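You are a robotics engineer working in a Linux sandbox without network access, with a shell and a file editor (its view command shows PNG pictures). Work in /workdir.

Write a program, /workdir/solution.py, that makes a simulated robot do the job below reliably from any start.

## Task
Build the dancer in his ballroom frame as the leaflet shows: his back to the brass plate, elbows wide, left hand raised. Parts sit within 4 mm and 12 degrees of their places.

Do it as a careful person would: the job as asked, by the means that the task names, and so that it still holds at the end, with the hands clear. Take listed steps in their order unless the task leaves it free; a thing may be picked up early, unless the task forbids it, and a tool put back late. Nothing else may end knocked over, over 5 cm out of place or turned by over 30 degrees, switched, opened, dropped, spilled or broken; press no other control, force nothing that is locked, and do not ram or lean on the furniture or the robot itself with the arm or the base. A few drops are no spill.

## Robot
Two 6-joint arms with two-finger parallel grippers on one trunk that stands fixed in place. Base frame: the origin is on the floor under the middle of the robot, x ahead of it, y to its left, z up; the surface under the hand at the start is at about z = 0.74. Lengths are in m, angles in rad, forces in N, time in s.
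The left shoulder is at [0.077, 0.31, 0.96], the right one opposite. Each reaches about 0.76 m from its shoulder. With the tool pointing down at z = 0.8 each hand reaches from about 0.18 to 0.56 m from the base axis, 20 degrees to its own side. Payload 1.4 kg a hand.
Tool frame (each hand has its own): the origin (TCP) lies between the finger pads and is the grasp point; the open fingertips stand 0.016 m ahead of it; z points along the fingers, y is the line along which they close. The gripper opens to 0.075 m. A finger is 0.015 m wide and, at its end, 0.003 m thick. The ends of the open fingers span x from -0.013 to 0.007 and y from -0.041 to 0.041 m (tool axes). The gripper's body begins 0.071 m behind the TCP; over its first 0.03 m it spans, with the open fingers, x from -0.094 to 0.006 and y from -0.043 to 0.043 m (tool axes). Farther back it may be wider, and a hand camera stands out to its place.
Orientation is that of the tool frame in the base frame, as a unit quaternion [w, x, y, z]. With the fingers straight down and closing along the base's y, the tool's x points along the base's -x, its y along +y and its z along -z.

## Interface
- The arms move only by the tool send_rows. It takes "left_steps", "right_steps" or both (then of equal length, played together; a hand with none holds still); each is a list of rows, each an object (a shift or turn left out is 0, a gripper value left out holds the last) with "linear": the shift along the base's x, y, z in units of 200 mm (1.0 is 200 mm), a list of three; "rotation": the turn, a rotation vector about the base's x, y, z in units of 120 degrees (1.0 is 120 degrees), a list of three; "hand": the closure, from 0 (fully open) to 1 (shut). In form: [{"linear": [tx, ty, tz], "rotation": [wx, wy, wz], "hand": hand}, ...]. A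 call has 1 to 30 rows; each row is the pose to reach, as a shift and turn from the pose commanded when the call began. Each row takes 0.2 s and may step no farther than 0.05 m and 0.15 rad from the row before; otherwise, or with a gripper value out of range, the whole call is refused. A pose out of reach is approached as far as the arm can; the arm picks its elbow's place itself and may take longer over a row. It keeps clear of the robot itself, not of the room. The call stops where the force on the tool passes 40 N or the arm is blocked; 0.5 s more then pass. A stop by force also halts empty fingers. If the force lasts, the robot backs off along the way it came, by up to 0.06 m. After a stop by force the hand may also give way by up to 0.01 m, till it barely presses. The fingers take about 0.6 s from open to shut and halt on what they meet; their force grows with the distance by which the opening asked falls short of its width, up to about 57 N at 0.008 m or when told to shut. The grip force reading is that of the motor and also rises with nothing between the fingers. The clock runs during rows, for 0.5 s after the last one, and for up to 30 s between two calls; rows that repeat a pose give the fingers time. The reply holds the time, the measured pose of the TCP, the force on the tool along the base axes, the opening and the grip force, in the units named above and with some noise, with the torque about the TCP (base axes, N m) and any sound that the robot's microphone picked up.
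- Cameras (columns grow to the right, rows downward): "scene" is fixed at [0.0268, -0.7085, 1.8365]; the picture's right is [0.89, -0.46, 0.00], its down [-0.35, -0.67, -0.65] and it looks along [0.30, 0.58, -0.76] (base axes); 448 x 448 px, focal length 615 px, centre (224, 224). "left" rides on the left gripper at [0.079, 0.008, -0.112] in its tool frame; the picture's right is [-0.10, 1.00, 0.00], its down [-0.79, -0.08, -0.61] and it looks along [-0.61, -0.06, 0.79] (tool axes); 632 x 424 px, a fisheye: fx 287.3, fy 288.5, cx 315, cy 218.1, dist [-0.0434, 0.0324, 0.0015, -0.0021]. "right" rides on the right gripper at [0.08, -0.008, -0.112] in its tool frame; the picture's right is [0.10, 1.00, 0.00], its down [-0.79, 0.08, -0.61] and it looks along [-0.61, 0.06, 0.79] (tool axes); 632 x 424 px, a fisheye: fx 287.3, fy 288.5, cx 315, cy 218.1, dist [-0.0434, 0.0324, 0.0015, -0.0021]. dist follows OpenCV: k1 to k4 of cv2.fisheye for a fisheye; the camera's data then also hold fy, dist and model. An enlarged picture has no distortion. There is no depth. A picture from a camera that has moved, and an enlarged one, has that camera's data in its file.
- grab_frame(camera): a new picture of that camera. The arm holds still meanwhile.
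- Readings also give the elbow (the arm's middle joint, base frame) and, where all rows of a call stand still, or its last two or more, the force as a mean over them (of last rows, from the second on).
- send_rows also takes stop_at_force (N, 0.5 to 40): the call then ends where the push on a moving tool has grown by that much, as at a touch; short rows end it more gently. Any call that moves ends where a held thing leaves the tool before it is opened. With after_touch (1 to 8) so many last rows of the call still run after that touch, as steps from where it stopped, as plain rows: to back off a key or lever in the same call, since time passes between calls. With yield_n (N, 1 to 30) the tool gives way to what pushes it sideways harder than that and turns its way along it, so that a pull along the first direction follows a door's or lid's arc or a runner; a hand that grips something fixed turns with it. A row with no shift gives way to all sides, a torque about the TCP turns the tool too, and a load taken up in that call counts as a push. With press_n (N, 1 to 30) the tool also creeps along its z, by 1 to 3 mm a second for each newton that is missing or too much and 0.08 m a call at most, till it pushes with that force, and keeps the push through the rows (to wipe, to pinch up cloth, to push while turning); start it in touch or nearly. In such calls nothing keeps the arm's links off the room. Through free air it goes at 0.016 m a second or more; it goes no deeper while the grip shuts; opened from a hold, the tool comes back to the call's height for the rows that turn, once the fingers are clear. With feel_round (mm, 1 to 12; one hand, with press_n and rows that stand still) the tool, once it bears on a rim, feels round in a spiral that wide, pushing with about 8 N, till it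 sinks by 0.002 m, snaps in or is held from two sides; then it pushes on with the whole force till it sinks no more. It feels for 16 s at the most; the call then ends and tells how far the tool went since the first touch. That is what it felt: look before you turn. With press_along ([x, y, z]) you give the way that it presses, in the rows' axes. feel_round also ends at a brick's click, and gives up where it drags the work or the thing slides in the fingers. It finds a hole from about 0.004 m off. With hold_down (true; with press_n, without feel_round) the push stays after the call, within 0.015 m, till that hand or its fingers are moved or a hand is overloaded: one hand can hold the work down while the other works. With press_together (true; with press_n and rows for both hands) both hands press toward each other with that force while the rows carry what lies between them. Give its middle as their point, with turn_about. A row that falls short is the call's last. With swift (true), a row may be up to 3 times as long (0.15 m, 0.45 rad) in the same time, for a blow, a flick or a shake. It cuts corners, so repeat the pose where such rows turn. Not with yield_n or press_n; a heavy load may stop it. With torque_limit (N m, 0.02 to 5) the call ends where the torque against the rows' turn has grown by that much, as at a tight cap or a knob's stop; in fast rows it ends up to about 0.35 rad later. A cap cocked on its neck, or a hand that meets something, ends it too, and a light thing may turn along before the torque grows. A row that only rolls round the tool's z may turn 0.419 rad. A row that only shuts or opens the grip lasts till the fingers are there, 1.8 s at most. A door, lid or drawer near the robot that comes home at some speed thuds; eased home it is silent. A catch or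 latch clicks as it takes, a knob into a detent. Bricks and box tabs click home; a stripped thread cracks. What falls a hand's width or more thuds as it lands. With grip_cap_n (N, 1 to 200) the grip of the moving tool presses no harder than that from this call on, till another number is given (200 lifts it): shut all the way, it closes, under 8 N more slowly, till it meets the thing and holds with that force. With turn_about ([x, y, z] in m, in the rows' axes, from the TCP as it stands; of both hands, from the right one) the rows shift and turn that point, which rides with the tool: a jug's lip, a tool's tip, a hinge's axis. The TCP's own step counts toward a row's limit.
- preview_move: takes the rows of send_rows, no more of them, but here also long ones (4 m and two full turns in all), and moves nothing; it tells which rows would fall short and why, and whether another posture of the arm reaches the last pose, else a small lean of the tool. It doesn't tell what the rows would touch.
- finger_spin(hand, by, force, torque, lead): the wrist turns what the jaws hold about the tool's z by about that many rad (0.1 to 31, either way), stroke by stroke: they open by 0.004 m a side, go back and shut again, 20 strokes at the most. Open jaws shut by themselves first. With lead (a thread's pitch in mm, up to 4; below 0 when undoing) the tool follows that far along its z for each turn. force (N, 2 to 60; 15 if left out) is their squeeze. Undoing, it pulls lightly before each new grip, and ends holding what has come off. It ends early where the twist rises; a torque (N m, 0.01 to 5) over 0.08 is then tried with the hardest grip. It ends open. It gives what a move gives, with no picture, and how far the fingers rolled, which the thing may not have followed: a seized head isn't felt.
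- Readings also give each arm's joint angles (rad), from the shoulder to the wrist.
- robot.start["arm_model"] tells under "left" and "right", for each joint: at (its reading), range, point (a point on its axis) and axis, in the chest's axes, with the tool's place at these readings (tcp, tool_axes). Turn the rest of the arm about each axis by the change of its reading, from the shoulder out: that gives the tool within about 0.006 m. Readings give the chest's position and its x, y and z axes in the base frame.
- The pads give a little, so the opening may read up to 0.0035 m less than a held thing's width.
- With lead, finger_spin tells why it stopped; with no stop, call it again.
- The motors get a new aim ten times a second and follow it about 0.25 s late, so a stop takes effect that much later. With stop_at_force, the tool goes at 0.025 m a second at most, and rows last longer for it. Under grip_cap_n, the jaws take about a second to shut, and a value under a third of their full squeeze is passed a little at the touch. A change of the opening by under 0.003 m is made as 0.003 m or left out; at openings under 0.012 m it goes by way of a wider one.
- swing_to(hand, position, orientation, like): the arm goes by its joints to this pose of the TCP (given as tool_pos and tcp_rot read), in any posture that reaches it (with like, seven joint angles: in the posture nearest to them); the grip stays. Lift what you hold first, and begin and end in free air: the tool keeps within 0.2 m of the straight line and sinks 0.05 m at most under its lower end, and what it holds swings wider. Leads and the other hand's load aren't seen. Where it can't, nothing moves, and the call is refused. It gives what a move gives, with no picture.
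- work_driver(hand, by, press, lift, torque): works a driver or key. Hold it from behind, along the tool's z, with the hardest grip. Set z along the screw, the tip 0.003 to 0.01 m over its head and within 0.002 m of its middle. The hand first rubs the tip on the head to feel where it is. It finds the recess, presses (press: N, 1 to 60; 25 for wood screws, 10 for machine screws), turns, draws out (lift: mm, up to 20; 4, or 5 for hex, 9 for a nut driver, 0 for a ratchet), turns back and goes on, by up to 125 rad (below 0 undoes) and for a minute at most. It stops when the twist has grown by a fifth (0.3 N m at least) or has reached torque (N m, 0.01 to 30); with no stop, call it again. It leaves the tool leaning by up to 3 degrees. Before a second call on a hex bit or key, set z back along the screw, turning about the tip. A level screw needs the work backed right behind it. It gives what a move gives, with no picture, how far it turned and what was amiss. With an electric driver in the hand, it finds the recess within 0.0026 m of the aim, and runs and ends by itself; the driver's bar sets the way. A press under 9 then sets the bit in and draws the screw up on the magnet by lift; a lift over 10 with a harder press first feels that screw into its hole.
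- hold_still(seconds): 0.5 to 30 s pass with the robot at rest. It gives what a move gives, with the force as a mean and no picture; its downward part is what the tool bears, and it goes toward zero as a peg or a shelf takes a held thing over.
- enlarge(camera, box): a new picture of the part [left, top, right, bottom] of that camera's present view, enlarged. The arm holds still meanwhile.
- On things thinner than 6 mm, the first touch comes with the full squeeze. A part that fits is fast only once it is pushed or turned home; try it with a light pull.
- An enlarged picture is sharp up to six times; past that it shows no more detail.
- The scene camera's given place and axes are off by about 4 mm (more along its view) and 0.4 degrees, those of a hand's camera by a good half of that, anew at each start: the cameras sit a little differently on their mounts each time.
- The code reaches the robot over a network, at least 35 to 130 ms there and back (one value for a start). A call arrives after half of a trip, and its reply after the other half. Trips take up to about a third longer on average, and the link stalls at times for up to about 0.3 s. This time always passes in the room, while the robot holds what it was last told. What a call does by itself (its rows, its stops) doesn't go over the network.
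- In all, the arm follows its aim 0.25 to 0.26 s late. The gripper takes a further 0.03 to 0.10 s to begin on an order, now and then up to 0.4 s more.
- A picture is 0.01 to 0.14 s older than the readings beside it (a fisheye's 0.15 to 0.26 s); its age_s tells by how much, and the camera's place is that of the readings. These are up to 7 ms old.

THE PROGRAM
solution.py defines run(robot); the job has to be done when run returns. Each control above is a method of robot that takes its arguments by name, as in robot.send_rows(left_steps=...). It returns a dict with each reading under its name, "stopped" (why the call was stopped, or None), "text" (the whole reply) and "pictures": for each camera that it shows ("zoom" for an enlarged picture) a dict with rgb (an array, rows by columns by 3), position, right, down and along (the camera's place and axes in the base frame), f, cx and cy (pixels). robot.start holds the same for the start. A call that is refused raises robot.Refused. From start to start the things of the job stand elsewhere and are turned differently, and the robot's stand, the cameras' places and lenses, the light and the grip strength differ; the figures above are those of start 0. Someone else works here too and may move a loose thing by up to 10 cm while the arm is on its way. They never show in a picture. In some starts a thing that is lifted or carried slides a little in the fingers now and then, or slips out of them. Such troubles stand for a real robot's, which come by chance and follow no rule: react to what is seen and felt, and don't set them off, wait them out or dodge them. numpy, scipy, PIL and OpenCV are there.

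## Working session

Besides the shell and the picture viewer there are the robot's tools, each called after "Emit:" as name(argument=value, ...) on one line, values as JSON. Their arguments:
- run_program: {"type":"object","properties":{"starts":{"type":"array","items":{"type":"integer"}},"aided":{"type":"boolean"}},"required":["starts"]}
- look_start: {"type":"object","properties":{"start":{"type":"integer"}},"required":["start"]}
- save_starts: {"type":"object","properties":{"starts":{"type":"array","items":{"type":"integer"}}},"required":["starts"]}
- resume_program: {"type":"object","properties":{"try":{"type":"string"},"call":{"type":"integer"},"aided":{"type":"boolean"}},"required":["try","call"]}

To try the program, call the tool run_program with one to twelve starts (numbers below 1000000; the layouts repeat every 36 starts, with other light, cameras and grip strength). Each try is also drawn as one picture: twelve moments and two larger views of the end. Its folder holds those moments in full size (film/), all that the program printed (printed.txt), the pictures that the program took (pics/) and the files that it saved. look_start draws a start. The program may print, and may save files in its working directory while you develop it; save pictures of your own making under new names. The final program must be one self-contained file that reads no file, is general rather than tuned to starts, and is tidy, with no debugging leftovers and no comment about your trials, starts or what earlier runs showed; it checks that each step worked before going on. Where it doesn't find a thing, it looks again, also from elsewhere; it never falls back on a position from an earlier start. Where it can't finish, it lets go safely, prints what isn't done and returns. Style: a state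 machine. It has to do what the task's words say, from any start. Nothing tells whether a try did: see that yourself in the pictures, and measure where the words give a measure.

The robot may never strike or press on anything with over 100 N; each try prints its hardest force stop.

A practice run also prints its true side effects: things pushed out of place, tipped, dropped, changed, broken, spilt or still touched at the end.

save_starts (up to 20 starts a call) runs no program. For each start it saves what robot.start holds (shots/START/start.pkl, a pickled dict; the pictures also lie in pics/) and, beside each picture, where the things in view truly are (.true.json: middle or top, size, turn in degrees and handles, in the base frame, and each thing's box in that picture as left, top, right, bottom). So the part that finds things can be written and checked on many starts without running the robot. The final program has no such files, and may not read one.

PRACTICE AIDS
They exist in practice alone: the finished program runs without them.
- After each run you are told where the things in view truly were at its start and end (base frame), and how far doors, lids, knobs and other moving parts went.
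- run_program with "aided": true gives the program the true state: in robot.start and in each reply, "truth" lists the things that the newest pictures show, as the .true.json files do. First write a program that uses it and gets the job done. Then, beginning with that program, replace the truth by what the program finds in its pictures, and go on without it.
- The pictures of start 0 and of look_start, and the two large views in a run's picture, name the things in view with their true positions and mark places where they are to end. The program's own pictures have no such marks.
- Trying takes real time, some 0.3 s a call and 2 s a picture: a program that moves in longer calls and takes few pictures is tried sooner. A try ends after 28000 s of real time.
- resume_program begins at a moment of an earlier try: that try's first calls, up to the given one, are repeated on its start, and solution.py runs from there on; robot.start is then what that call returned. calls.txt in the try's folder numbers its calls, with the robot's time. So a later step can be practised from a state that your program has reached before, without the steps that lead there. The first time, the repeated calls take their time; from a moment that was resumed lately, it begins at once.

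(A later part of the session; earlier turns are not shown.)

```bash
cd /workdir/dev; cat g_arm.py h_room.py
```

```text
from f_space import *


# ---------------------------------------------------------------- one arm

class Setback(Exception):
    """A step didn't work. The job then looks again and plans anew."""


def tool_reading(reply, side):
    w, x, y, z = reply[side + '_tcp_rot']
    return pose(Rotation.from_quat([x, y, z, w]).as_matrix(), reply[side + '_tool_pos'])


class Arm:
    """Moves one arm, and keeps its readings, its camera and what it holds."""
    ROCKING, STIFFNESS = np.array([11, 78, -28, 18, -16, 13]) * 1e-3, np.array([80, 80, 80, 10, 10, 10])    # rad, N m / rad

    def __init__(self, robot, side, belief):
        self.robot, self.side, self.belief = robot, side, belief
        self.hand, self.mount = Hand(side), Estimate(np.eye(4))
        belief.restart(self.hand, np.diag(Hand.SPREAD ** 2))
        belief.restart(self.mount, np.diag(np.repeat([2 * MM, 0.004], 3) ** 2))
        self.fingers = [Thing('finger', FINGERS[s], np.eye(4), self.hand) for s in (1, -1)]
        self.held, self.other, self.shaken, self.sag = None, None, False, np.zeros(3)
        self.note(robot.start)
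        self.aim = self.read
        self.grey = np.array([4.8, 0.04, -0.04], np.float32)    # the table's colour in this camera
        self.lens = Picture(robot.start['pictures'][side])
        self.camera = inverse(self.read) @ self.lens.read

    @property
    def tool(self):
        return self.hand.T

    def outline(self, tool):
        """The shapes, with their poses, that cover the arm and its hand in a tool pose."""
        centres = ball_centres(self.side, solve_joints(self.side, tool))
        return hand_outline(tool, self.opening) + [(RAILS, tool)] + list(zip(BALL_SHAPES, pose(position=centres)))

    def note(self, reply):
        self.opening = reply[self.side + '_opening']
        for s, finger in zip((1, -1), self.fingers):
            finger.T = jaw(s, self.opening)
        self.read = tool_reading(reply, self.side)
        self.belief.moved(self.hand, solve_joints(self.side, self.read))

    def send(self, aims, opening=None, **options):
        """Plays commanded poses, one a row."""
        for part in np.split(aims, range(30, len(aims), 30)):
            turns = turn_vector(part[:, :3, :3] @ self.aim[:3, :3].T) / (120 * DEG)
            shifts = (part[:, :3, 3] - self.aim[:3, 3]) / 0.2
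            grip = {} if opening is None else {'hand': float(np.clip(1 - opening / WIDEST, 0, 1))}
            rows = [dict(linear=shift.tolist(), rotation=rotation.tolist(), **grip) for shift, rotation in zip(shifts, turns)]
            try:
                reply = self.robot.send_rows(**{self.side + '_steps': rows}, **options)
            except self.robot.Refused as refusal:
                raise Setback(f'the {self.side} arm refused a move: {refusal}')
            self.note(reply)
            self.other.note(reply)
            self.aim, self.shaken = part[-1], True
            if reply['stopped'] or gap(self.aim, self.read)[0] > 0.03:
                self.aim = self.read
                raise Setback(f'the {self.side} arm stopped short: {reply["stopped"]}')

    def rows_to(self, start, end, pace):
        """Poses along a straight line of the joints, which begins and ends gently."""
        fine = forward(self.side, np.linspace(start, end, 30))
        shifts, turns = gap(fine[1:], fine[:-1])
        rows = np.append(0, np.cumsum(np.maximum(shifts / 0.045, turns / 0.14) / pace + 1e-9))
        count = int(rows[-1]) + (3 if rows[-1] > 0.8 else 1)
        k = np.arange(count) + 0.5
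        steps = np.minimum(np.minimum(k, count - k) / 2, 1)
        share = np.interp(np.cumsum(steps) / steps.sum() * rows[-1], rows, np.linspace(0, 1, 30))
        return forward(self.side, start + share[:, None] * (end - start))

    def follow(self, route, pace=1.0, opening=None):
        """Goes through joint readings."""
        route = [solve_joints(self.side, self.aim)] + list(route)
        self.sag *= 0.3
        self.send(np.concatenate([self.rows_to(a, b, pace) for a, b in zip(route, route[1:])]), opening)

    def rock(self, goal, pace, fade, lean=0):
        """Goes straight to a true pose, at a pace per row. The joints are rocked meanwhile by about what their friction
        takes, so that they follow closely and give way softly. lean: what is added to the joints' aims."""
        shift, angle = gap(self.tool, goal)
        count = int(max(shift, 0.12 * angle) / pace) + 1
        rows = np.arange(count + len(fade))
        path = self.hand.joints(shifted(between(self.tool, goal, np.minimum((rows + 1) / count, 1)), self.sag))
        rocking = np.append(np.ones(count), fade) * (-1) ** rows[::-1] * (rows % 30 < 29)
        sizes = self.ROCKING * [1, max(self.hand.loads(path[-1])[1], 0.24), 1, 1, 1, 1]
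        self.send(forward(self.side, path + lean + rocking[:, None] * sizes))
        open('glides.txt','a').write(repr((self.side,len(fade),count,*[np.round(v,4).tolist() for v in (self.hand.q,solve_joints(self.side,self.aim)-self.hand.q,self.tool[:3,3]-goal[:3,3],turn_vector(self.tool[:3,:3]@goal[:3,:3].T),self.sag,self.robot.last[self.side+'_ft_force'],self.robot.last[self.side+'_ft_torque'])]))+'\n') #DBG

    def glide(self, goal, pace=6 * MM, free=True):
        """Goes straight to a true pose. In free air, what is left of the way tells how the arm sags."""
        self.rock(goal, pace, [1, *np.linspace(1, 0.3, 10), 0])
        if free:
            self.sag = np.clip(self.sag + 0.4 * (goal - self.tool)[:3, 3].clip(-2 * MM, 2 * MM), -3.5 * MM, 3.5 * MM)

    def press_down(self, goal, force, farthest):
        """Goes to a true pose while the held part presses straight down with a force; unless something stops it,
        that takes it 5 mm to the farthest distance lower."""
        levers = jacobian(self.side, self.hand.q, self.held.pose[:3, 3])[2]
        give = levers / self.STIFFNESS
        self.rock(goal, 1.5 * MM, [1, 1, 1, 0.6, 0], -give * np.clip(force, *np.array([5 * MM, farthest]) / (levers @ give)))

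    def home_in(self, goal, tolerance, pace=6 * MM):
        """Glides through free air till the tool is that near to a pose."""
        for _ in range(4):
            shift, angle = gap(self.tool, goal)
            if max(shift, 0.08 * angle) < tolerance:
                break
            self.glide(goal, pace)

    def grip(self, opening, force=200):
        self.send(self.aim[None], opening, grip_cap_n=force)

    def picture(self, data):
        picture = Picture(data)
        picture.chain = [self.hand, Node(self.camera), self.mount, Node(np.eye(4), [0.4 * MM, 0.002])]
        picture.blockers = [(finger.shape, finger.chain) for finger in self.fingers] + [(RAILS, [self.hand])]
        picture.grey = self.grey
        return picture

    def faces(self, point):
        seen = apply(inverse(self.tool @ self.camera), point)
        return bool(seen[2] > 0.6 * np.linalg.norm(seen) and self.lens.contains(self.lens.pixels(seen), 25))

    def settle(self):
        """Waits till the camera, whose pictures come late, has been at rest."""
        if self.shaken or self.other.shaken:
            reply = self.robot.hold_still(seconds=0.5)
            for arm in (self, self.other):
                arm.note(reply)
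                arm.shaken = False

    def frame(self):
        self.settle()
        return self.picture(self.robot.grab_frame(camera=self.side)['pictures'][self.side])

    def zoom(self, point, width):
        """An enlarged picture that spans the width around a point of the room."""
        seen = apply(inverse(self.tool @ self.camera @ self.mount.T), point)
        rim = seen + ring(oval(width / 2, width / 2), 0) @ frame(seen, EX).T
        wanted = rim[:, :2] / rim[:, 2:].clip(0.2 * np.linalg.norm(seen))
        middle = self.lens.pixels(np.append((wanted.min(0) + wanted.max(0)) / 2, 1))
        for half in range(30, 200, 2):
            corners = np.clip(middle + square(half), 0, self.lens.size).astype(int)
            rays = self.lens.rays(corners)
            if np.ptp(rays[:, :2] / rays[:, 2:], axis=0).max() > np.ptp(wanted, axis=0).max() and np.ptp(corners, axis=0).min() > 30:
                break
        self.settle()
        reply = self.robot.enlarge(camera=self.side, box=corners[2].tolist() + corners[0].tolist())
        return self.picture(reply['pictures']['zoom'])
from g_arm import *


# ---------------------------------------------------------------- the room: looking and getting about

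def sphere(count):
    k = np.arange(count) + 0.5
    z, around = 1 - 2 * k / count, k * np.pi * (3 - 5 ** 0.5)
    return np.stack([np.sqrt(1 - z * z) * np.cos(around), np.sqrt(1 - z * z) * np.sin(around), z], 1)


def passing(points):
    """How near to the origin the straight line between each two of the points passes."""
    products = points @ points.T
    own = np.diag(products)[:, None]
    lengths = own + own.T - 2 * products + 1e-9
    share = ((own - products) / lengths).clip(0, 1)
    return np.sqrt((own - 2 * share * (own - products) + share ** 2 * lengths).clip(0))


# How well a pose is known: across and along the upright (for a grip, the line of the fingers), in tilt and about it.
PLAY, GRIP_PLAY, SEAT_PLAY = (1.5 * MM, 1.5 * MM, 0.05, 0.05), (2 * MM, 0.7 * MM, 0.04, 0.08), (0.5 * MM, 1 * MM, 0.02, 0.04)
OPEN = 17 * MM    # the clearance that quick moves need
REST = {'left': np.array([0.7, -0.45, 0.2, 1.2, 0, 0]), 'right': np.array([-0.7, -0.45, 0.2, 1.2, 0, 0])}
RAISED = np.array([(-0.45, 0.2, 1.2), (-0.45, -0.1, 1.1), (-0.3, -0.5, 1), (0, -0.6, 0.6)])    # shoulder, elbow and wrist of high postures


class Room:
    """Both arms and everything that they know of."""

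    def __init__(self, robot):
        self.robot, self.belief, self.random = robot, Belief(), np.random.default_rng(0)
        self.arms = [Arm(robot, side, self.belief) for side in ('left', 'right')]
        self.arms[0].other, self.arms[1].other = self.arms[::-1]
        self.table = Estimate(pose(position=(0.4, 0.13, TABLE_HEIGHT)))
        self.belief.restart(self.table, np.diag(np.square([0.1, 0.1, 1e-4, 2e-4, 2e-4, 0.01])))
        self.mats = [self.add('mat', MAT, shifted(self.table.T, side * MAT_OFFSET * EY), (6 * MM, 1e-4, 2e-4, 0.025), self.table)
                     for side in (1, -1)]
        self.stands = [Thing('stands', shape, np.eye(4), mat) for shape, mat in zip(STANDS, self.mats)]
        self.basket = Thing('basket', BASKET, np.eye(4), self.table)
        self.beam = Thing('beam', BEAM, np.eye(4))
        self.leaflet = self.plinth = None
        self.parts, self.unknown, self.lost = [], [], []

    def holder(self, part):
        return next((arm for arm in self.arms if arm.held is part), None)

    @property
    def things(self):
        found = [thing for thing in (self.leaflet, self.plinth) if thing]
        return self.mats + self.stands + [self.basket, self.beam] + found + self.parts

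    @property
    def loose(self):
        return [part for part in self.parts if part.carrier is not self.plinth]

    def remove(self, part):
        self.parts.remove(part)
        self.lost.append(part.middle)
        self.belief.forget(part)

    def mat_near(self, point):
        return self.mats[int(point[1] < self.table.T[1, 3])]

    def add(self, kind, shape, T, play, carrier=None):
        carrier = carrier or self.mat_near(T[:3, 3])
        thing = Thing(kind, shape, inverse(carrier.pose) @ T, carrier)
        self.belief.restart(thing, thing.scatter(*play))
        return thing

    def assume(self, part, T, carrier):
        """Takes a part to be in about this pose, whatever was known before."""
        part.put(T, carrier)
        held = isinstance(carrier, Hand)
        self.belief.restart(part, part.scatter(*GRIP_PLAY, carrier.T[:3, 1]) if held else part.scatter(*PLAY))

    # ------------------------------------------------------------ looking

    def snap(self, arm, point=None, width=None):
        """A whole picture, or an enlarged one around a point."""
        picture, other = arm.frame() if point is None else arm.zoom(point, width), arm.other
        picture.blockers += [(finger.shape, finger.chain) for finger in other.fingers]
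        picture.blockers += [(shape, [Node(T)]) for shape, T in other.outline(other.tool)[2:] if picture.may_show(shape, T)]
        return picture

    def views(self, pictures, things):
        """For each picture, those of the things that it may show, and what else may hide them."""
        views = []
        for picture in pictures:
            near = [thing for thing in dict.fromkeys(self.things + things) if picture.may_show(thing.shape, thing.pose)]
            views.append((picture, [(t.shape, t.chain) for t in near if t in things],
                          [(t.shape, t.chain) for t in near if t not in things and t.kind != 'mat']))
        return views

    def observe(self, pictures, things, reach, count=160, least=0.25):
        """Fits things to pictures and learns from those whose contours are there. Gives each one's support,
        or None where too little of it is in view."""
        verdict = dict.fromkeys(things)
        while things and pictures:
            fit = self.belief.propose(self.views(pictures, things), reach, count)
            for thing in things:
                share, points = fit.support(thing)
                verdict[thing] = share if points >= 12 else None
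            absent = [thing for thing in things if verdict[thing] is not None and verdict[thing] < least]
            if not absent:
                self.belief.accept(fit)
                break
            fit.undo()
            things = [thing for thing in things if thing not in absent]
        return verdict

    def track(self, thing, pictures):
        """Learns from a loose thing in pictures, and follows it if it has shifted a little.
        Tells whether it is there, or gives None where too little of its place is in view."""
        for shift in (0, 0.01):
            self.belief.loosen(thing, thing.scatter(shift, 0, 0, 10 * shift))
            share = self.observe(pictures, [thing], 5 * MM + 2 * shift, least=0.45)[thing]
            if share is None or share >= 0.45:
                return share and True
        return False

    def replace(self, old, kind, shape, T):
        """Puts a large thing at a new pose, if there is one."""
        if T is None:
            return old
        if old is None:
            return self.add(kind, shape, T, (4 * MM, 0.2 * MM, 0.001, 0.03), self.table)
        old.put(T, self.table)
        self.belief.restart(old, old.scatter(4 * MM, 0.2 * MM, 0.001, 0.03))
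        return old

    def keep(self, picture, arm):
        """Fixes a picture to the table as it is now, for use after the arm has gone on."""
        if self.plinth:
            picture.blockers.append((PLINTH, self.plinth.chain))
        return picture.freeze(self.mats[self.arms.index(arm)])

    # ------------------------------------------------------------ getting about

    def space(self, arm=None, without=(), extra=()):
        """What an arm has to keep clear of; without an arm, the room alone."""
        hands = [a.hand for a in self.arms if arm is None or a is arm]
        obstacles = [(t.shape, t.pose) for t in self.things + self.unknown if t not in without and t.carrier not in hands]
        floors = [mat.pose for mat in self.mats], self.plinth and self.plinth.pose
        if arm is None:
            return Space(obstacles + list(extra), *floors)
        other = arm.other
        obstacles += hand_outline(other.tool, other.opening)
        return Space(obstacles + list(extra), *floors, ball_centres(other.side, solve_joints(other.side, other.tool)))

    def clearance(self, arm, space, tools):
        """How far the arm, as it is now and with what it holds, would keep from everything."""
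        out = np.minimum(space.hand_clear(tools, arm.opening), space.arm_clear(arm.side, tools))
        return out if arm.held is None else np.minimum(out, space.clear(arm.held.shape, tools @ arm.held.T))

    def way_out(self, arm, tool, space):
        """The pose in the open that is safest to reach in a straight line from a tool pose, or the one nearest to that."""
        start = self.clearance(arm, space, tool[None])[0]
        best = 100 * max(OPEN - start, 0), tool
        ways = np.concatenate([[EZ, -tool[:3, 2]], sphere(50)[:35]])
        costs, least = np.zeros(len(ways)), min(slack(arm.hand.joints(tool)), 0.04) - 0.01
        for distance in np.arange(5, 180, 5) * MM:
            if not len(ways) or costs.min() >= best[0]:
                break
            tools = pose(tool[:3, :3], tool[:3, 3] + ways * distance)
            clear = self.clearance(arm, space, tools)
            costs += 5 * MM * (1 + 3 * np.exp(-(clear - min(start, 0)) / (3 * MM)))
            costs[(clear < min(start, 4 * MM) - 1.2 * MM) | (slack(arm.hand.joints(tools, rough=True)) < least)] = np.inf
            total = costs + 100 * (OPEN - clear).clip(0)
            if total.min() < best[0]:
                best = total.min(), tools[total.argmin()]
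            ways, costs = ways[costs < best[0]], costs[costs < best[0]]
        return best[1]

    def route(self, arm, goal, space):
        """Stops (joint readings) on a free way to a tool pose, or None."""
        ends, rest = np.stack([arm.tool, goal]), REST[arm.side]
        lifts = np.array([0.03, 0.06, 0.1, 0.16, 0.24])[:, None]
        near = [pose(T[:3, :3], T[:3, 3] + lifts * way) for T in ends
                for way in (EZ, -T[:3, 2], unit(BASE[arm.side] + 0.3 * EZ - T[:3, 3]))]
        q = arm.hand.joints(np.concatenate([ends] + near))
        mixed = q[0] + self.random.random((60, 1)) * (q[1] - q[0])
        mixed[:, 1:4] += self.random.random((60, 1)) * (RAISED[1] - mixed[:, 1:4])
        beside = q[:2, None] + self.random.normal(size=(2, 20, 6)) * 0.2
        raised = [[end[0], *posture, *share * end[4:]] for end in q[:2] for posture in RAISED for share in (0, 1)]
        q = np.concatenate([q, mixed + self.random.normal(size=(60, 6)) * 0.18, *beside, raised, [rest]])
        tools = arm.hand.true(q)
        clear = self.clearance(arm, space, tools)
        keep = (slack(q) > 0.03) & (clear > min(clear[:2].min() + 4 * MM, 22 * MM))
        keep[:2] = True
        q, tools = q[keep], tools[keep]
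        shifts, turns = gap(tools[:, None], tools)
        rows = np.maximum(np.maximum(shifts / 0.045, turns / 0.14), np.abs(q[:, None] - q).max(-1) / 0.14) + 3
        costs, checked = rows.copy(), set()
        for _ in range(200):
            before = dijkstra(costs, indices=0, return_predecessors=True)[1]
            if before[1] < 0:
                return None
            path = [1]
            while path[0]:
                path.insert(0, before[path[0]])
            for a, b in zip(path, path[1:]):
                if (a, b) not in checked:
                    leg = np.linspace(q[a], q[b], int(rows[a, b] * 4))
                    on_way = arm.hand.true(leg)
                    shift, angle = gap(on_way[:, None], ends)
                    spare = self.clearance(arm, space, on_way) - np.minimum((clear[:2] - 4 * MM + 0.1 * (shift + 0.05 * angle)).min(1), 18 * MM)
                    if spare.min() < 0:
                        costs += 2 * (costs > 0) * np.exp(-(passing(q - leg[spare.argmin()]) / 0.25) ** 2)
                        costs[a, b] = costs[b, a] = 0
                        break
                    checked.add((a, b))
            else:
                return q[path[1:]]
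        return None

    def withdraw(self, arm):
        """Takes a hand into the open."""
        tool = self.way_out(arm, arm.tool, self.space(arm))
        if gap(tool, arm.tool)[0] > 1 * MM:
            arm.glide(tool, 8 * MM)

    def travel(self, arm, goal, make_way=True):
        """Takes an arm to a tool pose, or to the open before it; the other arm makes way where it has to."""
        self.withdraw(arm)
        for attempt in range(3):
            space = self.space(arm)
            blocked = self.clearance(arm, space, goal[None]) < np.minimum(self.clearance(arm, self.space(), goal[None]), OPEN) - 2 * MM
            stops = None if make_way and blocked[0] and not attempt else self.route(arm, self.way_out(arm, goal, space), space)
            if stops is not None:
                return arm.follow(stops, 1.0 if arm.held is None else 0.8)
            if make_way:
                self.dismiss(arm.other)
        raise Setback(f'no free way for the {arm.side} arm')

    def park(self, arm):
        if np.abs(arm.hand.q - REST[arm.side]).max() > 0.1:
            self.travel(arm, arm.hand.true(REST[arm.side]), make_way=False)

    def dismiss(self, arm):
        """Parks an arm; where the other one bars its way, that one goes first."""
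        try:
            self.park(arm)
        except Setback:
            self.park(arm.other)
            self.park(arm)

    def viewpoints(self, arm, points, distance, dislike, space, covers):
        """Tool poses, best first, from which the arm's camera sees the points past the covers.
        dislike: the cost of each direction from the points to the camera."""
        count, target = 6000, points.mean(0)
        ways = sphere(count * 2)[:int(count * 1.15)][self.random.permutation(int(count * 1.15))[:count]]
        far, roll = self.random.uniform(0.9, 1.9, count), self.random.uniform(0, 2 * np.pi, count)
        up, aside = self.random.uniform(12, 30, count) * DEG, self.random.uniform(-20, 20, count) * DEG
        axes = frame(-ways, [0.3, 0.9, 0.1]) @ about(2, roll) @ about(1, aside) @ about(0, -up)
        tools = pose(axes, target + ways * (distance * far)[:, None]) @ inverse(arm.camera)
        q = arm.hand.joints(tools, rough=True)
        cost = dislike(ways) + 1.5 * np.abs(far - 1) + 0.3 * np.abs(q - arm.hand.q).max(1) + np.abs(up - 18 * DEG) + 0.5 * np.abs(aside)
        cost[(slack(q) < 0.06) | (tools[:, 2, 3] < TABLE_HEIGHT + 0.035)] = np.inf
        order = np.argsort(cost)[:min(400, np.isfinite(cost).sum())]
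        found = []
        for batch in np.array_split(order, 8):
            for k in batch[self.clearance(arm, space, tools[batch]) > OPEN + 2 * MM] if len(batch) else ():
                eye = (tools[k] @ arm.camera)[:3, 3]
                own = [(finger.shape, tools[k] @ finger.T) for finger in arm.fingers]
                found.append((cost[k] + 4 * hidden(points, eye, covers + own).mean(), k))
                if len(found) >= 25:
                    break
            if len(found) >= 25:
                break
        return [(cost, tools[k]) for cost, k in sorted(found)[:4]]

    def visit(self, arm, points, distance, dislike, work=(), subject=None):
        """Takes an arm's camera to where it sees the points; tells whether there was such a place.
        work: tool poses that the other arm is about to take; the view is meant for the first."""
        self.withdraw(arm)
        other = arm.other
        covers = [(t.shape, t.pose) for t in self.things if t.kind != 'mat' and t.carrier is not arm.hand and t is not subject]
        covers += other.outline(work[0] if len(work) else other.tool)
        later = self.space(arm, extra=[item for tool in work for item in other.outline(tool)])
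        space = self.space(arm) if len(work) else later
        for _, tool in self.viewpoints(arm, points, distance, dislike, later, covers):
            stops = self.route(arm, tool, space)
            if stops is not None:
                arm.follow(stops)
                return True
        return False
```

```bash
cd /workdir/dev; cat j_find.py; cat drive.py; cat sm.py
```

```text
from i_match import *


# ---------------------------------------------------------------- finding the things of the job

KIT = ['shoe', 'shoe', 'shin', 'shin', 'thigh', 'thigh', 'pelvis', 'waist ring', 'waist ring', 'chest', 'left scapula',
       'right scapula', 'upper arm', 'upper arm', 'raised forearm', 'level forearm', 'raised hand', 'level hand', 'neck ring', 'head']
KIT_AREA, WHOLE_AREA = np.array([(-0.17, -0.47), (0.23, 0.47)]), np.array([(-0.17, -0.58), (0.34, 0.58)])    # table axes
# Where things that haven't been found yet may be: parts, the plinth and the leaflet.
UNKNOWN = [Shape(block(GREY, (-220, 300), (-520, 520), (100, 110))), Shape(block(GREY, (-200, 200), (-200, 200), (110, 170))),
           Shape(Piece([ring([(140, 0), (300, 0), (450, 265), (290, 265)], y, axis=1) for y in (-520, -10)], PAPER))]


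ROUND = ('shin', 'thigh', 'neck ring')    # only the hole tells how these are turned


def variants(kind):
    """Moves, in a part's own axes, after which it looks much the same."""
    shape = SHAPES[kind]
    yaws = (0,) if kind in ROUND + ('pelvis', 'waist ring', 'left scapula', 'right scapula') else (0, np.pi)
    flips = (0,) if kind in ('pelvis', 'waist ring', 'left scapula', 'right scapula', 'chest', 'raised hand') else (0, np.pi)
    return [pose(about(2, yaw) @ about(0, flip), shape.middle) @ pose(position=-shape.middle) for flip in flips for yaw in yaws]


def keyed(kind, T, pictures):
    """The pose of a part, turned about its hole as the pictures show that hole where its outline tells little."""
    for _ in range(2 if kind in ROUND + ('head', 'raised forearm', 'raised hand') else 0):
        yaw = hole_turn(SHAPES[kind], T, pictures)
        if yaw is not None and (kind in ROUND or abs(yaw) < 20 * DEG):
            T = T @ pose(about(2, yaw))
    return T


class Finder:
    """Finds the table, the plinth, the leaflet and the parts."""

    def __init__(self, room):
        self.room, self.plinth_lost = room, True
        self.greys = {arm: [] for arm in room.arms}

    def explain(self, pictures, without=()):
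        """Masks what is known already."""
        room, space = self.room, self.room.space()
        for picture in pictures:
            things = [(t.shape, t.pose) for t in room.things
                      if t.kind != 'mat' and t not in without and picture.may_show(t.shape, t.pose)]
            points = picture.explain(things, TABLE_HEIGHT + MAT_HEIGHT / 2)
            local = apply(inverse(room.table.T), points)[..., :2]
            on_table = ((local > TABLE_LOW + 0.01) & (local < TABLE_HIGH - 0.01)).all(-1)
            margin = 4 if picture.fisheye is None else 1
            picture.bare = ndimage.binary_erosion(picture.open, iterations=margin, border_value=1) \
                & on_table & (np.abs(space.off_mats(points)) > 8 * MM)

    def best_of(self, kind, shape, pictures, poses, reach):
        """Fits a large thing from several rough poses; gives the best fit's support and pose."""
        blockers = [(t.shape, t.chain) for t in self.room.things if t.kind not in ('mat', kind)]
        found = []
        for T in poses:
            node = Node(T, [0.02, 0.02, 0.002, 0.004, 0.004, 0.15])
            fit = Fit([(picture, [(shape, [node])], blockers) for picture in pictures if picture.may_show(shape, T)], ladder(reach))
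            share, count = fit.support()
            found.append((share * min(count / 100, 1), flat(node.T)))
            fit.undo()
        return max(found, key=lambda item: item[0])

    def find_table(self, pictures):
        """Places the table by its green mats; tells whether they were there."""
        room = self.room
        poses = flat_poses(pose(position=TABLE_HEIGHT * EZ), np.arange(0.22, 0.6, 0.008), np.arange(-0.06, 0.32, 0.008))
        points = np.concatenate([apply(mat.T, MAT.skin(0.02)[0][::3]) for mat in room.mats])
        for picture in pictures:
            picture.explain([(BEAM, np.eye(4))], TABLE_HEIGHT)
        room.table.T = poses[scan(pictures, poses, points, GREEN, np.ones(len(points))).argmax()]
        room.observe(pictures, room.mats, 0.035)
        return any((share or 0) > 0.3 for share in room.observe(pictures, room.mats, 0.006).values())

    def learn_grey(self, arm, picture):
        """Learns the table's colour in the arm's camera from a whole picture."""
        self.explain([picture])
        points = flat_poses(self.room.table.T, np.arange(-0.18, 0.18, 0.01), np.arange(-0.55, 0.55, 0.01))[:, :3, 3]
        pixels = picture.project(points[self.room.space().off_mats(points) > 0.015])
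        pixels = pixels[picture.open_at(pixels)]
        if len(pixels) > 50:
            self.greys[arm].append(picture.sample(pixels[None], 1)[0] + arm.grey)
            arm.grey[:] = np.median(np.concatenate(self.greys[arm]), 0)

    def find_plinth(self, pictures):
        """The plinth's pose, from its brown top and its brass plate, or None."""
        self.explain(pictures, [self.room.plinth])
        x, y = grid(np.linspace(-96, 96, 13), np.linspace(-78, 78, 11))
        plate = np.linspace(-45, 45, 8)
        points = np.stack([np.append(x, plate), np.append(y, 0 * plate - 49), np.full(len(x) + 8, 16)], 1) * MM
        inside = (np.abs(x) < 70) & (np.abs(y) < 55)
        outside = (np.abs(x) > 90) | (np.abs(y) > 70)
        paints, weights = np.repeat([BROWN, BRASS], [len(x), 8]), np.append(inside - 0.7 * outside, np.full(8, 4))
        poses = flat_poses(self.room.table.T, np.arange(-0.17, 0.2, 0.015), np.arange(-0.17, 0.18, 0.015))
        core = np.linalg.norm(points[:, :2], axis=1) < 0.06
        start = poses[scan(pictures, poses, points[core], BROWN, np.ones(core.sum())).argmax()]
        near = np.arange(-0.04, 0.041, 0.01)
        poses = flat_poses(start, near, near, np.arange(40) * 9 * DEG)
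        share, T = self.best_of('plinth', PLINTH, pictures, poses[np.argsort(-scan(pictures, poses, points, paints, weights))[:3]], 0.015)
        plate_seen = scan(pictures, T[None], points[-8:], BRASS, np.ones(8))[0]
        return T if share > 0.4 and plate_seen > 1 else None

    def find_leaflet(self, pictures):
        """The leaflet's pose, from the white rim of its board, or None."""
        self.explain(pictures, [self.room.leaflet])
        up, across = np.linspace(8, 290, 12), np.linspace(-200, 200, 16)
        rims = [(np.concatenate([up, up, 0 * across + inset]), np.concatenate([0 * up + 212 - inset, 0 * up - 212 + inset, across]))
                for inset in (8, -12)]
        along, y = np.concatenate(rims, 1)
        points = np.stack([along * 0.5, y, along * 0.866], 1) * MM
        poses = flat_poses(self.room.table.T, np.arange(0.14, 0.35, 0.01), np.arange(-0.34, -0.18, 0.01), np.arange(-18, 19, 3) * DEG)
        scores = scan(pictures, poses, points, PAPER, np.repeat([1, -0.6], len(y) // 2))
        share, T = self.best_of('leaflet', LEAFLET, pictures, poses[np.argsort(-scores)[:4]], 0.02)
        return T if share > 0.35 else None

    def sweep(self, arm, low, high, sides=3):
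        """Enlarged and whole pictures that show the table between two corners (table axes) from several sides."""
        room = self.room
        cells = flat_poses(room.table.T, *[np.arange(a, b + 0.01, 0.04) for a, b in zip(low, high)])[:, :3, 3] + 0.02 * EZ
        cells = cells[cells[:, 0] > 0.172]
        near = np.linalg.norm(cells[:, None] - cells, axis=-1) < 0.1
        need, seen, pictures = np.full(len(cells), sides), [np.zeros_like(cells)], []
        for _ in range(5 * sides):
            for thing in filter(None, [room.basket, room.leaflet, room.plinth]):
                need[thing.shape.depth(apply(inverse(thing.pose), cells - 0.018 * EZ)) < 5 * MM] = 0
            wants = near @ need.clip(0) ** 2 * (need > 0)
            if not wants.any() or (pictures and wants.max() < 3):
                break
            k = wants.argmax()
            wanted, before = near[k] & (need > 0), need.copy()
            earlier = np.array(seen)[:, k]
            if room.visit(arm, cells[wanted], 0.34, lambda ways: 3 * (0.85 - ways[:, 2]).clip(0) + crowding(ways, earlier, 0.5)):
                pictures.append(self.take_stock(arm, pictures))
                frame = pictures[-1]
                rays = frame.pose[:3, 3] - cells
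                ways = unit(rays)
                good = frame.open_at(frame.project(cells)) & (ways[:, 2] > 0.6) & (np.linalg.norm(rays, axis=1) < 0.55) \
                    & (ways @ frame.pose[:3, 2] < -0.72) & (np.sum(np.array(seen) * ways, -1).max(0) < np.cos(0.25))
                while (counts := (near & good & (need > 0)).sum(1) * (1 + 0.5 * wanted)).max() > 3:
                    group = near[counts.argmax()] & good & (need > 0)
                    pictures.append(room.keep(room.snap(arm, (cells[group].min(0) + cells[group].max(0)) / 2, 0.24), arm))
                    shown = good & pictures[-1].contains(pictures[-1].project(cells), 40)
                    seen.append(ways * shown[:, None])
                    need, good = need - shown, good & ~shown & ~group
            if (need == before)[wanted].mean() > 0.5:
                need -= wanted & (need == before)
        return pictures

    def shows_plinth(self, picture):
        """Whether the plinth's place is in plain view."""
        room = self.room
        points = apply(room.plinth.pose, ring(np.transpose(grid(*np.linspace(-PLINTH_HALF, PLINTH_HALF, 6).T)), PLINTH_HEIGHT + 1 * MM))
        covers = [(thing.shape, thing.pose) for thing in room.parts]
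        shown = picture.contains(picture.project(points), 10) & ~picture.hidden(points, covers)
        return shown.mean() > 0.55 and unit(picture.pose[:3, 3] - points.mean(0))[2] > 0.4

    def look_at_plinth(self, arm):
        corners = apply(self.room.plinth.pose, ring(square(*PLINTH_HALF), PLINTH_HEIGHT + 1 * MM))
        if self.room.visit(arm, corners, 0.3, lambda ways: 3 * np.abs(ways[:, 2] - 0.7)):
            self.take_stock(arm, [])

    def take_stock(self, arm, earlier):
        """Takes a whole picture, which also tells of the hand, the plinth and the leaflet."""
        room = self.room
        picture = room.snap(arm)
        self.learn_grey(arm, picture)
        room.observe([picture], room.mats + room.stands, 0.012)
        room.observe([picture], arm.fingers, 3 * MM)
        seen = room.plinth is not None and (room.track(room.plinth, [picture]) if self.shows_plinth(picture) else None)
        if seen is False or (seen is None and self.plinth_lost):
            T = self.find_plinth([picture])
            room.plinth = room.replace(room.plinth, 'plinth', PLINTH, T)
            seen = T is not None and room.track(room.plinth, [picture])
        self.plinth_lost = self.plinth_lost if seen is None else not seen
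        frames = [p for p in earlier if p.fisheye is not None][-2:] + [picture]
        if room.leaflet is None or room.track(room.leaflet, [picture]) is False:
            room.leaflet = room.replace(room.leaflet, 'leaflet', LEAFLET, self.find_leaflet(frames))
        self.explain([picture])
        return room.keep(picture, arm)

    def survey(self):
        """Finds the table and all that is on it."""
        room = self.room
        pictures = [arm.frame() for arm in room.arms]
        for arm, picture in zip(room.arms, pictures):
            room.observe([picture], arm.fingers, 3 * MM)
        if not self.find_table(pictures):
            self.look_for_table()
        self.comb(*KIT_AREA)

    def look_for_table(self):
        room = self.room
        for attempt in range(3):
            for arm in room.arms:
                arm.follow([REST[arm.side] * [1 - 0.6 * attempt, 1, 1, 1.2, 1, 1]])
            if self.find_table([room.snap(arm) for arm in room.arms]):
                return
        raise Setback('the table is not to be seen')

    @property
    def missing(self):
        """The kinds of the parts whose places aren't known."""
        kinds = list(KIT)
        for part in self.room.parts:
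            kinds.remove(part.kind)
        return kinds

    def comb(self, low, high):
        """Looks over the table between two corners (table axes), checks the parts known there, and finds missing ones."""
        room, pictures = self.room, []
        low, high = np.clip([low, high], *WHOLE_AREA)
        unknown = UNKNOWN[:1] + UNKNOWN[1:2] * self.plinth_lost + UNKNOWN[2:] * (room.leaflet is None)
        if room.plinth:
            room.dismiss(room.arms[0])
            room.dismiss(room.arms[1])
        try:
            room.unknown = [Thing('unknown', shape, np.eye(4), room.table) for shape in unknown]
            for arm, (a, b) in zip(room.arms, ((max(low[1], 0.03), high[1]), (low[1], min(high[1], -0.03)))):
                if a < b:
                    room.park(arm.other)
                    pictures += self.sweep(arm, (low[0], a), (high[0], b))
        finally:
            room.unknown = []
        if pictures:
            self.check(pictures)
            self.search(pictures, self.missing, low - (0.015, 0.05), high + 0.05)

    def check(self, pictures):
        """Forgets the loose parts that the pictures don't show in their places."""
        room = self.room
        for part in room.loose:
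            if any(picture.may_show(part.shape, part.pose) for picture in pictures):
                self.explain(pictures, [part])
                chosen = self.clearest(pictures, part.middle * [1, 1, 0] + (TABLE_HEIGHT + MAT_HEIGHT) * EZ, part.shape.radius)
                if len(chosen) > 2 and self.match(part, part.pose, chosen, 0.8).share < 0.5:
                    print('   gone',part.kind,part.middle*1000) #DBG
                    room.remove(part)

    def match(self, part, T, pictures, play, space=None):
        """A known part fitted to pictures from a pose."""
        blockers = [(t.shape, t.chain) for t in self.room.things if t.kind != 'mat' and t is not part]
        return Match(part.shape, T, pictures, blockers, space, play)

    def spots(self, pictures, kinds, low, high, attempt):
        """For each kind, the places between two corners (table axes) where such a part is likeliest."""
        room, cell = self.room, 3 * MM
        axes = [np.arange(a, b, cell) for a, b in zip(low, high)]
        ground = flat_poses(room.table.T, *axes)[:, :3, 3]
        ground[:, 2] = room.space().ground(ground, 0)
        levels = np.array([6, 16, 32, 55]) * MM
        volume = evidence(pictures, (ground + levels[:, None, None] * EZ).reshape(-1, 3)).reshape(4, len(axes[0]), len(axes[1]), -1)
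        volume[:, ground[:, 0].reshape(volume.shape[1:3]) < 0.16] = 0
        found = {}
        for kind in dict.fromkeys(kinds):
            shape = SHAPES[kind]
            own = np.isin(PART_PAINTS, [piece.colour for piece in shape.pieces if piece.radius > 0.3 * shape.radius])
            layers = volume[..., own].sum(-1)
            plan = ndimage.gaussian_filter(layers[:2].sum(0) + 0.7 * layers[2:].sum(0), shape.radius / 4 / cell)
            peaks = np.flatnonzero((plan == ndimage.maximum_filter(plan, int(shape.radius / cell / 2) * 2 + 1)) & (plan > 0.12))
            rivals = sum(SHAPES[other].pieces[0].colour == shape.pieces[0].colour for other in kinds)
            found[kind] = ground[peaks[np.argsort(-plan.ravel()[peaks])[:rivals + 3 + 2 * attempt]]]
        return found

    def clearest(self, pictures, spot, radius, count=4):
        """The pictures that show a place best, from differing sides."""
        points = spot + np.concatenate([ring(oval(radius, radius, count=8), z) for z in (0.004, radius)]) * [0.7, 0.7, 1]
        ways = unit(np.array([picture.pose[:3, 3] for picture in pictures]) - spot)
        worth = np.array([picture.open_at(picture.project(points)).mean() ** 2
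                          * min(picture.scale(apply(inverse(picture.pose), spot)) / 2000, 1) for picture in pictures])
        chosen = []
        while len(chosen) < count and worth.max() > 0.08:
            k = worth.argmax()
            chosen.append(pictures[k])
            worth *= (np.arccos((ways @ ways[k]).clip(-1, 1)) / 0.3).clip(0.1, 1)
            worth[k] = 0
        return chosen

    def search(self, pictures, kinds, low, high):
        """Looks for parts of these kinds between two corners; adds those that it finds to the room."""
        room, kinds = self.room, list(kinds)
        for attempt in range(4 if kinds else 0):
            self.explain(pictures, [room.plinth] if attempt > 1 else [])
            space = room.space()
            blockers = [(t.shape, t.chain) for t in room.things if t.kind != 'mat']
            matches = []
            for kind, spots in self.spots(pictures, kinds, low, high, attempt).items():
                shape, rough = SHAPES[kind], []
                for spot in spots:
                    chosen = self.clearest(pictures, spot, shape.radius)
                    lifts = np.arange(0, 9 if attempt < 2 else 50, 4) * MM
                    rough += [(*guess, chosen) for guess in guesses(shape, chosen, spot, space, lifts, 4)] if chosen else []
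                rough.sort(key=lambda guess: -guess[0])
                matches += [(kind, Match(shape, T, chosen, blockers, space)) for _, T, chosen in rough[:(6 + 3 * attempt) * kinds.count(kind)]]
            new = []
            for kind, match in sorted(matches, key=lambda item: -item[1].score):
                if kind in kinds and match.share > 0.64 - 0.06 * attempt and match.score > 0 and not any(overlap(match.shape, match.T, t) for t in new):
                    match = self.polish(kind, match, space)
                    new.append(room.add(kind, match.shape, keyed(kind, match.T, match.pictures), PLAY))
                    print('   found',kind,'attempt',attempt,'share %.2f'%match.share,new[-1].middle*1000) #DBG
                    kinds.remove(kind)
            room.parts += new
            if not kinds:
                break

    def examine(self, part, pictures, moves):
        """Settles the pose of a part from pictures of this moment; False if it isn't there.
        moves: other poses to try, in its own axes."""
        if not pictures:
            return False
        room, holder = self.room, self.room.holder(part)
        fingers = [finger for arm in room.arms for finger in arm.fingers]
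        self.explain(pictures, [part])
        room.observe(pictures, fingers, 3 * MM)
        space = None if holder else room.space(without=[part])
        matches = [self.match(part, part.pose, pictures, 0.25, space)]
        matches += [self.match(part, part.pose @ move, pictures, 0.8, space) for move in moves]
        if max(match.share for match in matches) < 0.65 and part.carrier is not room.plinth:
            spread = part.scatter(4 * MM, 0.3 * MM, 0.05, 0.3, holder.tool[:3, 1] if holder else EZ)
            matches += [self.match(part, part.pose @ untwist(slide), pictures, 1.0, space)
                        for slide in room.random.multivariate_normal(np.zeros(6), spread, 16)]
        best = max(matches, key=lambda match: match.score + 0.04 * abs(match.score) * matches[:2].count(match) * (1 + (match is matches[0])))
        print('   examine',len(pictures),part.kind,' '.join(f'{m.share:.2f}/{m.score:.0f}' for m in matches[:6]),len(matches),f'best {best.share:.2f}','moved',twist(inverse(part.pose)@best.T)*1000) #DBG
        if best.share < 0.45:
            return False
        room.assume(part, best.T if part.carrier is room.plinth else keyed(part.kind, best.T, pictures), part.carrier)
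        return (room.observe(pictures, [part] + fingers, 2.5 * MM)[part] or 0) > 0.4

    def polish(self, kind, match, space):
        """Tries the poses that look much like a match."""
        tried = [Match(match.shape, match.T @ move, match.pictures, match.blockers, space, 0.6) for move in variants(kind)]
        return max(tried + [match], key=lambda m: m.score)


def crowding(ways, earlier, width):
    """A cost for directions of view that lie near earlier ones."""
    return 2 * (1 - np.arccos((ways @ np.reshape(earlier, (-1, 3)).T).clip(-1, 1)) / width).clip(0).sum(1)


def overlap(shape, T, thing):
    """Whether a shape in a pose takes up the room of a thing."""
    points = apply(inverse(thing.pose) @ T, shape.skin(shape.radius / 8)[0])
    back = apply(inverse(T) @ thing.pose, thing.shape.skin(thing.shape.radius / 8)[0])
    return max((thing.shape.distance(points) < 1 * MM).mean(), (shape.distance(back) < 1 * MM).mean()) > 0.08
"""dev driver: logs states, checkpoints each step, draws fits"""
import os,sys,glob,json,traceback,time,pickle
from l_job import *
import dbg,viz
np.set_printoptions(precision=1,suppress=True,linewidth=200)
def mend(J):
    r=J.room;r.arms[0].other,r.arms[1].other=r.arms[::-1]
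    for o,k,v in [(r,'lost',[]),(J.finder,'plinth_lost',False),(J,'at_peg',False),(J,'reviewed',False),(J,'reviews',0),(J,'searches',0),(J,'looks',0)]+[]:
        if not hasattr(o,k): setattr(o,k,v)
    pass
    if J.step: J.step=next(s for s in STEPS if s.name==J.step.name)
def number(): return int(os.getcwd().split('start')[-1])
def drive(robot,stop=None,resume=None,patch=None,cap=1e9,skip=()):
    sys.stdout=open('log.txt','w',1);os.makedirs('ck',exist_ok=True);os.makedirs('v',exist_ok=True)
    pickle.dump(dict(robot.start),open('start.pkl','wb'));robot=dbg.Spy(robot)
    STEPS[:]=[s for s in STEPS if not any(k in s.name for k in skip)]
    if resume:
        path,n=resume;J,name=dbg.load(path,robot);robot.n=n;mend(J)
    else: J=Job(robot);name='survey'
    if patch: patch(J)
    obs=Room.observe
    def observe(room,pictures,things,*a,**k):
        v=obs(room,pictures,things,*a,**k)
        if any(p.fisheye is None for p in pictures) and any(t.kind not in('finger',) for t in things):
            ims=[viz.draw(p,th,bl,count=150) for p,th,bl in room.views(pictures,things)]
            h=max(i.shape[0] for i in ims);im=np.hstack([np.pad(i,((0,h-i.shape[0]),(0,0),(0,0))) for i in ims])
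            cv2.imwrite(f'v/{robot.n:04d}.jpg',im[...,::-1],[1,85])
        return v
    Room.observe=observe
    state=getattr(J,name)
    while state:
        name=state.__name__
        p=J.plan
        print(robot.stamp(),name.upper(),J.step.name if J.step else '',f'{p.arm.side} {p.way} c{p.cost:.1f} w{p.width*1000:.0f} rel{p.release*1000:.0f}' if p and name in('approach','carry','put_down','offer') else '')
        if name in('choose','decide','carry','recover','align','approach','verify','seek','review'): 
            dbg.dump((J,name),f'ck/{robot.n:04d}_{name}.pkl')
        if stop and stop(J,name): break
        if time.time()-robot.t0>cap and name in('choose','decide','recover','seek'): break
        try: state=J.advance(state)
        except Exception: traceback.print_exc(file=sys.stdout);break
    print(robot.stamp(),'END')
"""compact summary of runs: sm.py 029 [start]"""
import sys,glob,re
for d in sorted(glob.glob('/workdir/runs/%s_start%s'%(sys.argv[1],sys.argv[2] if len(sys.argv)>2 else '*'))):
    print('==',d.split('/')[-1]);cur=None;line='';feel=0;t0=0
    def flush():
        if cur: print(f'  {cur:17s}{line}')
    for l in open(d+'/log.txt'):
        m=re.match(r'\[(\d+) t=(\d+) real=(\d+) cpu=(\d+) mem=(\d+)\] (\w+) ?(.*)',l)
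        if m:
            st=m[6];name=re.split(r' (left|right) (seat|table|air)',m[7])[0].strip()
            if feel: line+=f'f{feel} ';feel=0
            if st=='END': line+=f' END real={m[3]} cpu={m[4]} mem={m[5]}'
            elif name!=cur and st not in('CHOOSE','SURVEY') : flush();cur=name;line=f'@{m[1]:>4}/{m[3]:>4}s '
            p=re.search(r' (left|right) (seat|table|air) c([\d.]+) w(\d+) rel(\d+)',m[7])
            if st=='APPROACH': line+=f'{p[1][0].upper()}{p[2][0]}{float(p[3]):.0f} '
            elif st=='CARRY': line+=f'>C{float(p[3]):.0f}r{p[5]} '
            elif st in('PUT_DOWN','OFFER','RECOVER','SEEK','PRESS','REVIEW','SET_ASIDE','FINISH'): line+=st.lower()+f'@{m[1]} '
        elif l.startswith('   feel'): feel+=1
        elif l.startswith('   pressed'): line+='p'
        elif l.startswith('   seated'):
            v=[float(x) for x in re.findall(r'-?\d+\.\d*',l)];line+=f' OK(dz{v[2]:.1f} z{v[8]:.1f} yaw{v[5]/17.45:.0f})'
        elif l.startswith('   !!'): line+='{'+l.strip()[3:70]+'} '
        elif not l.startswith('   '): line+='«'+l.strip().split(': ')[-1][:70]+'» '
    flush()
```

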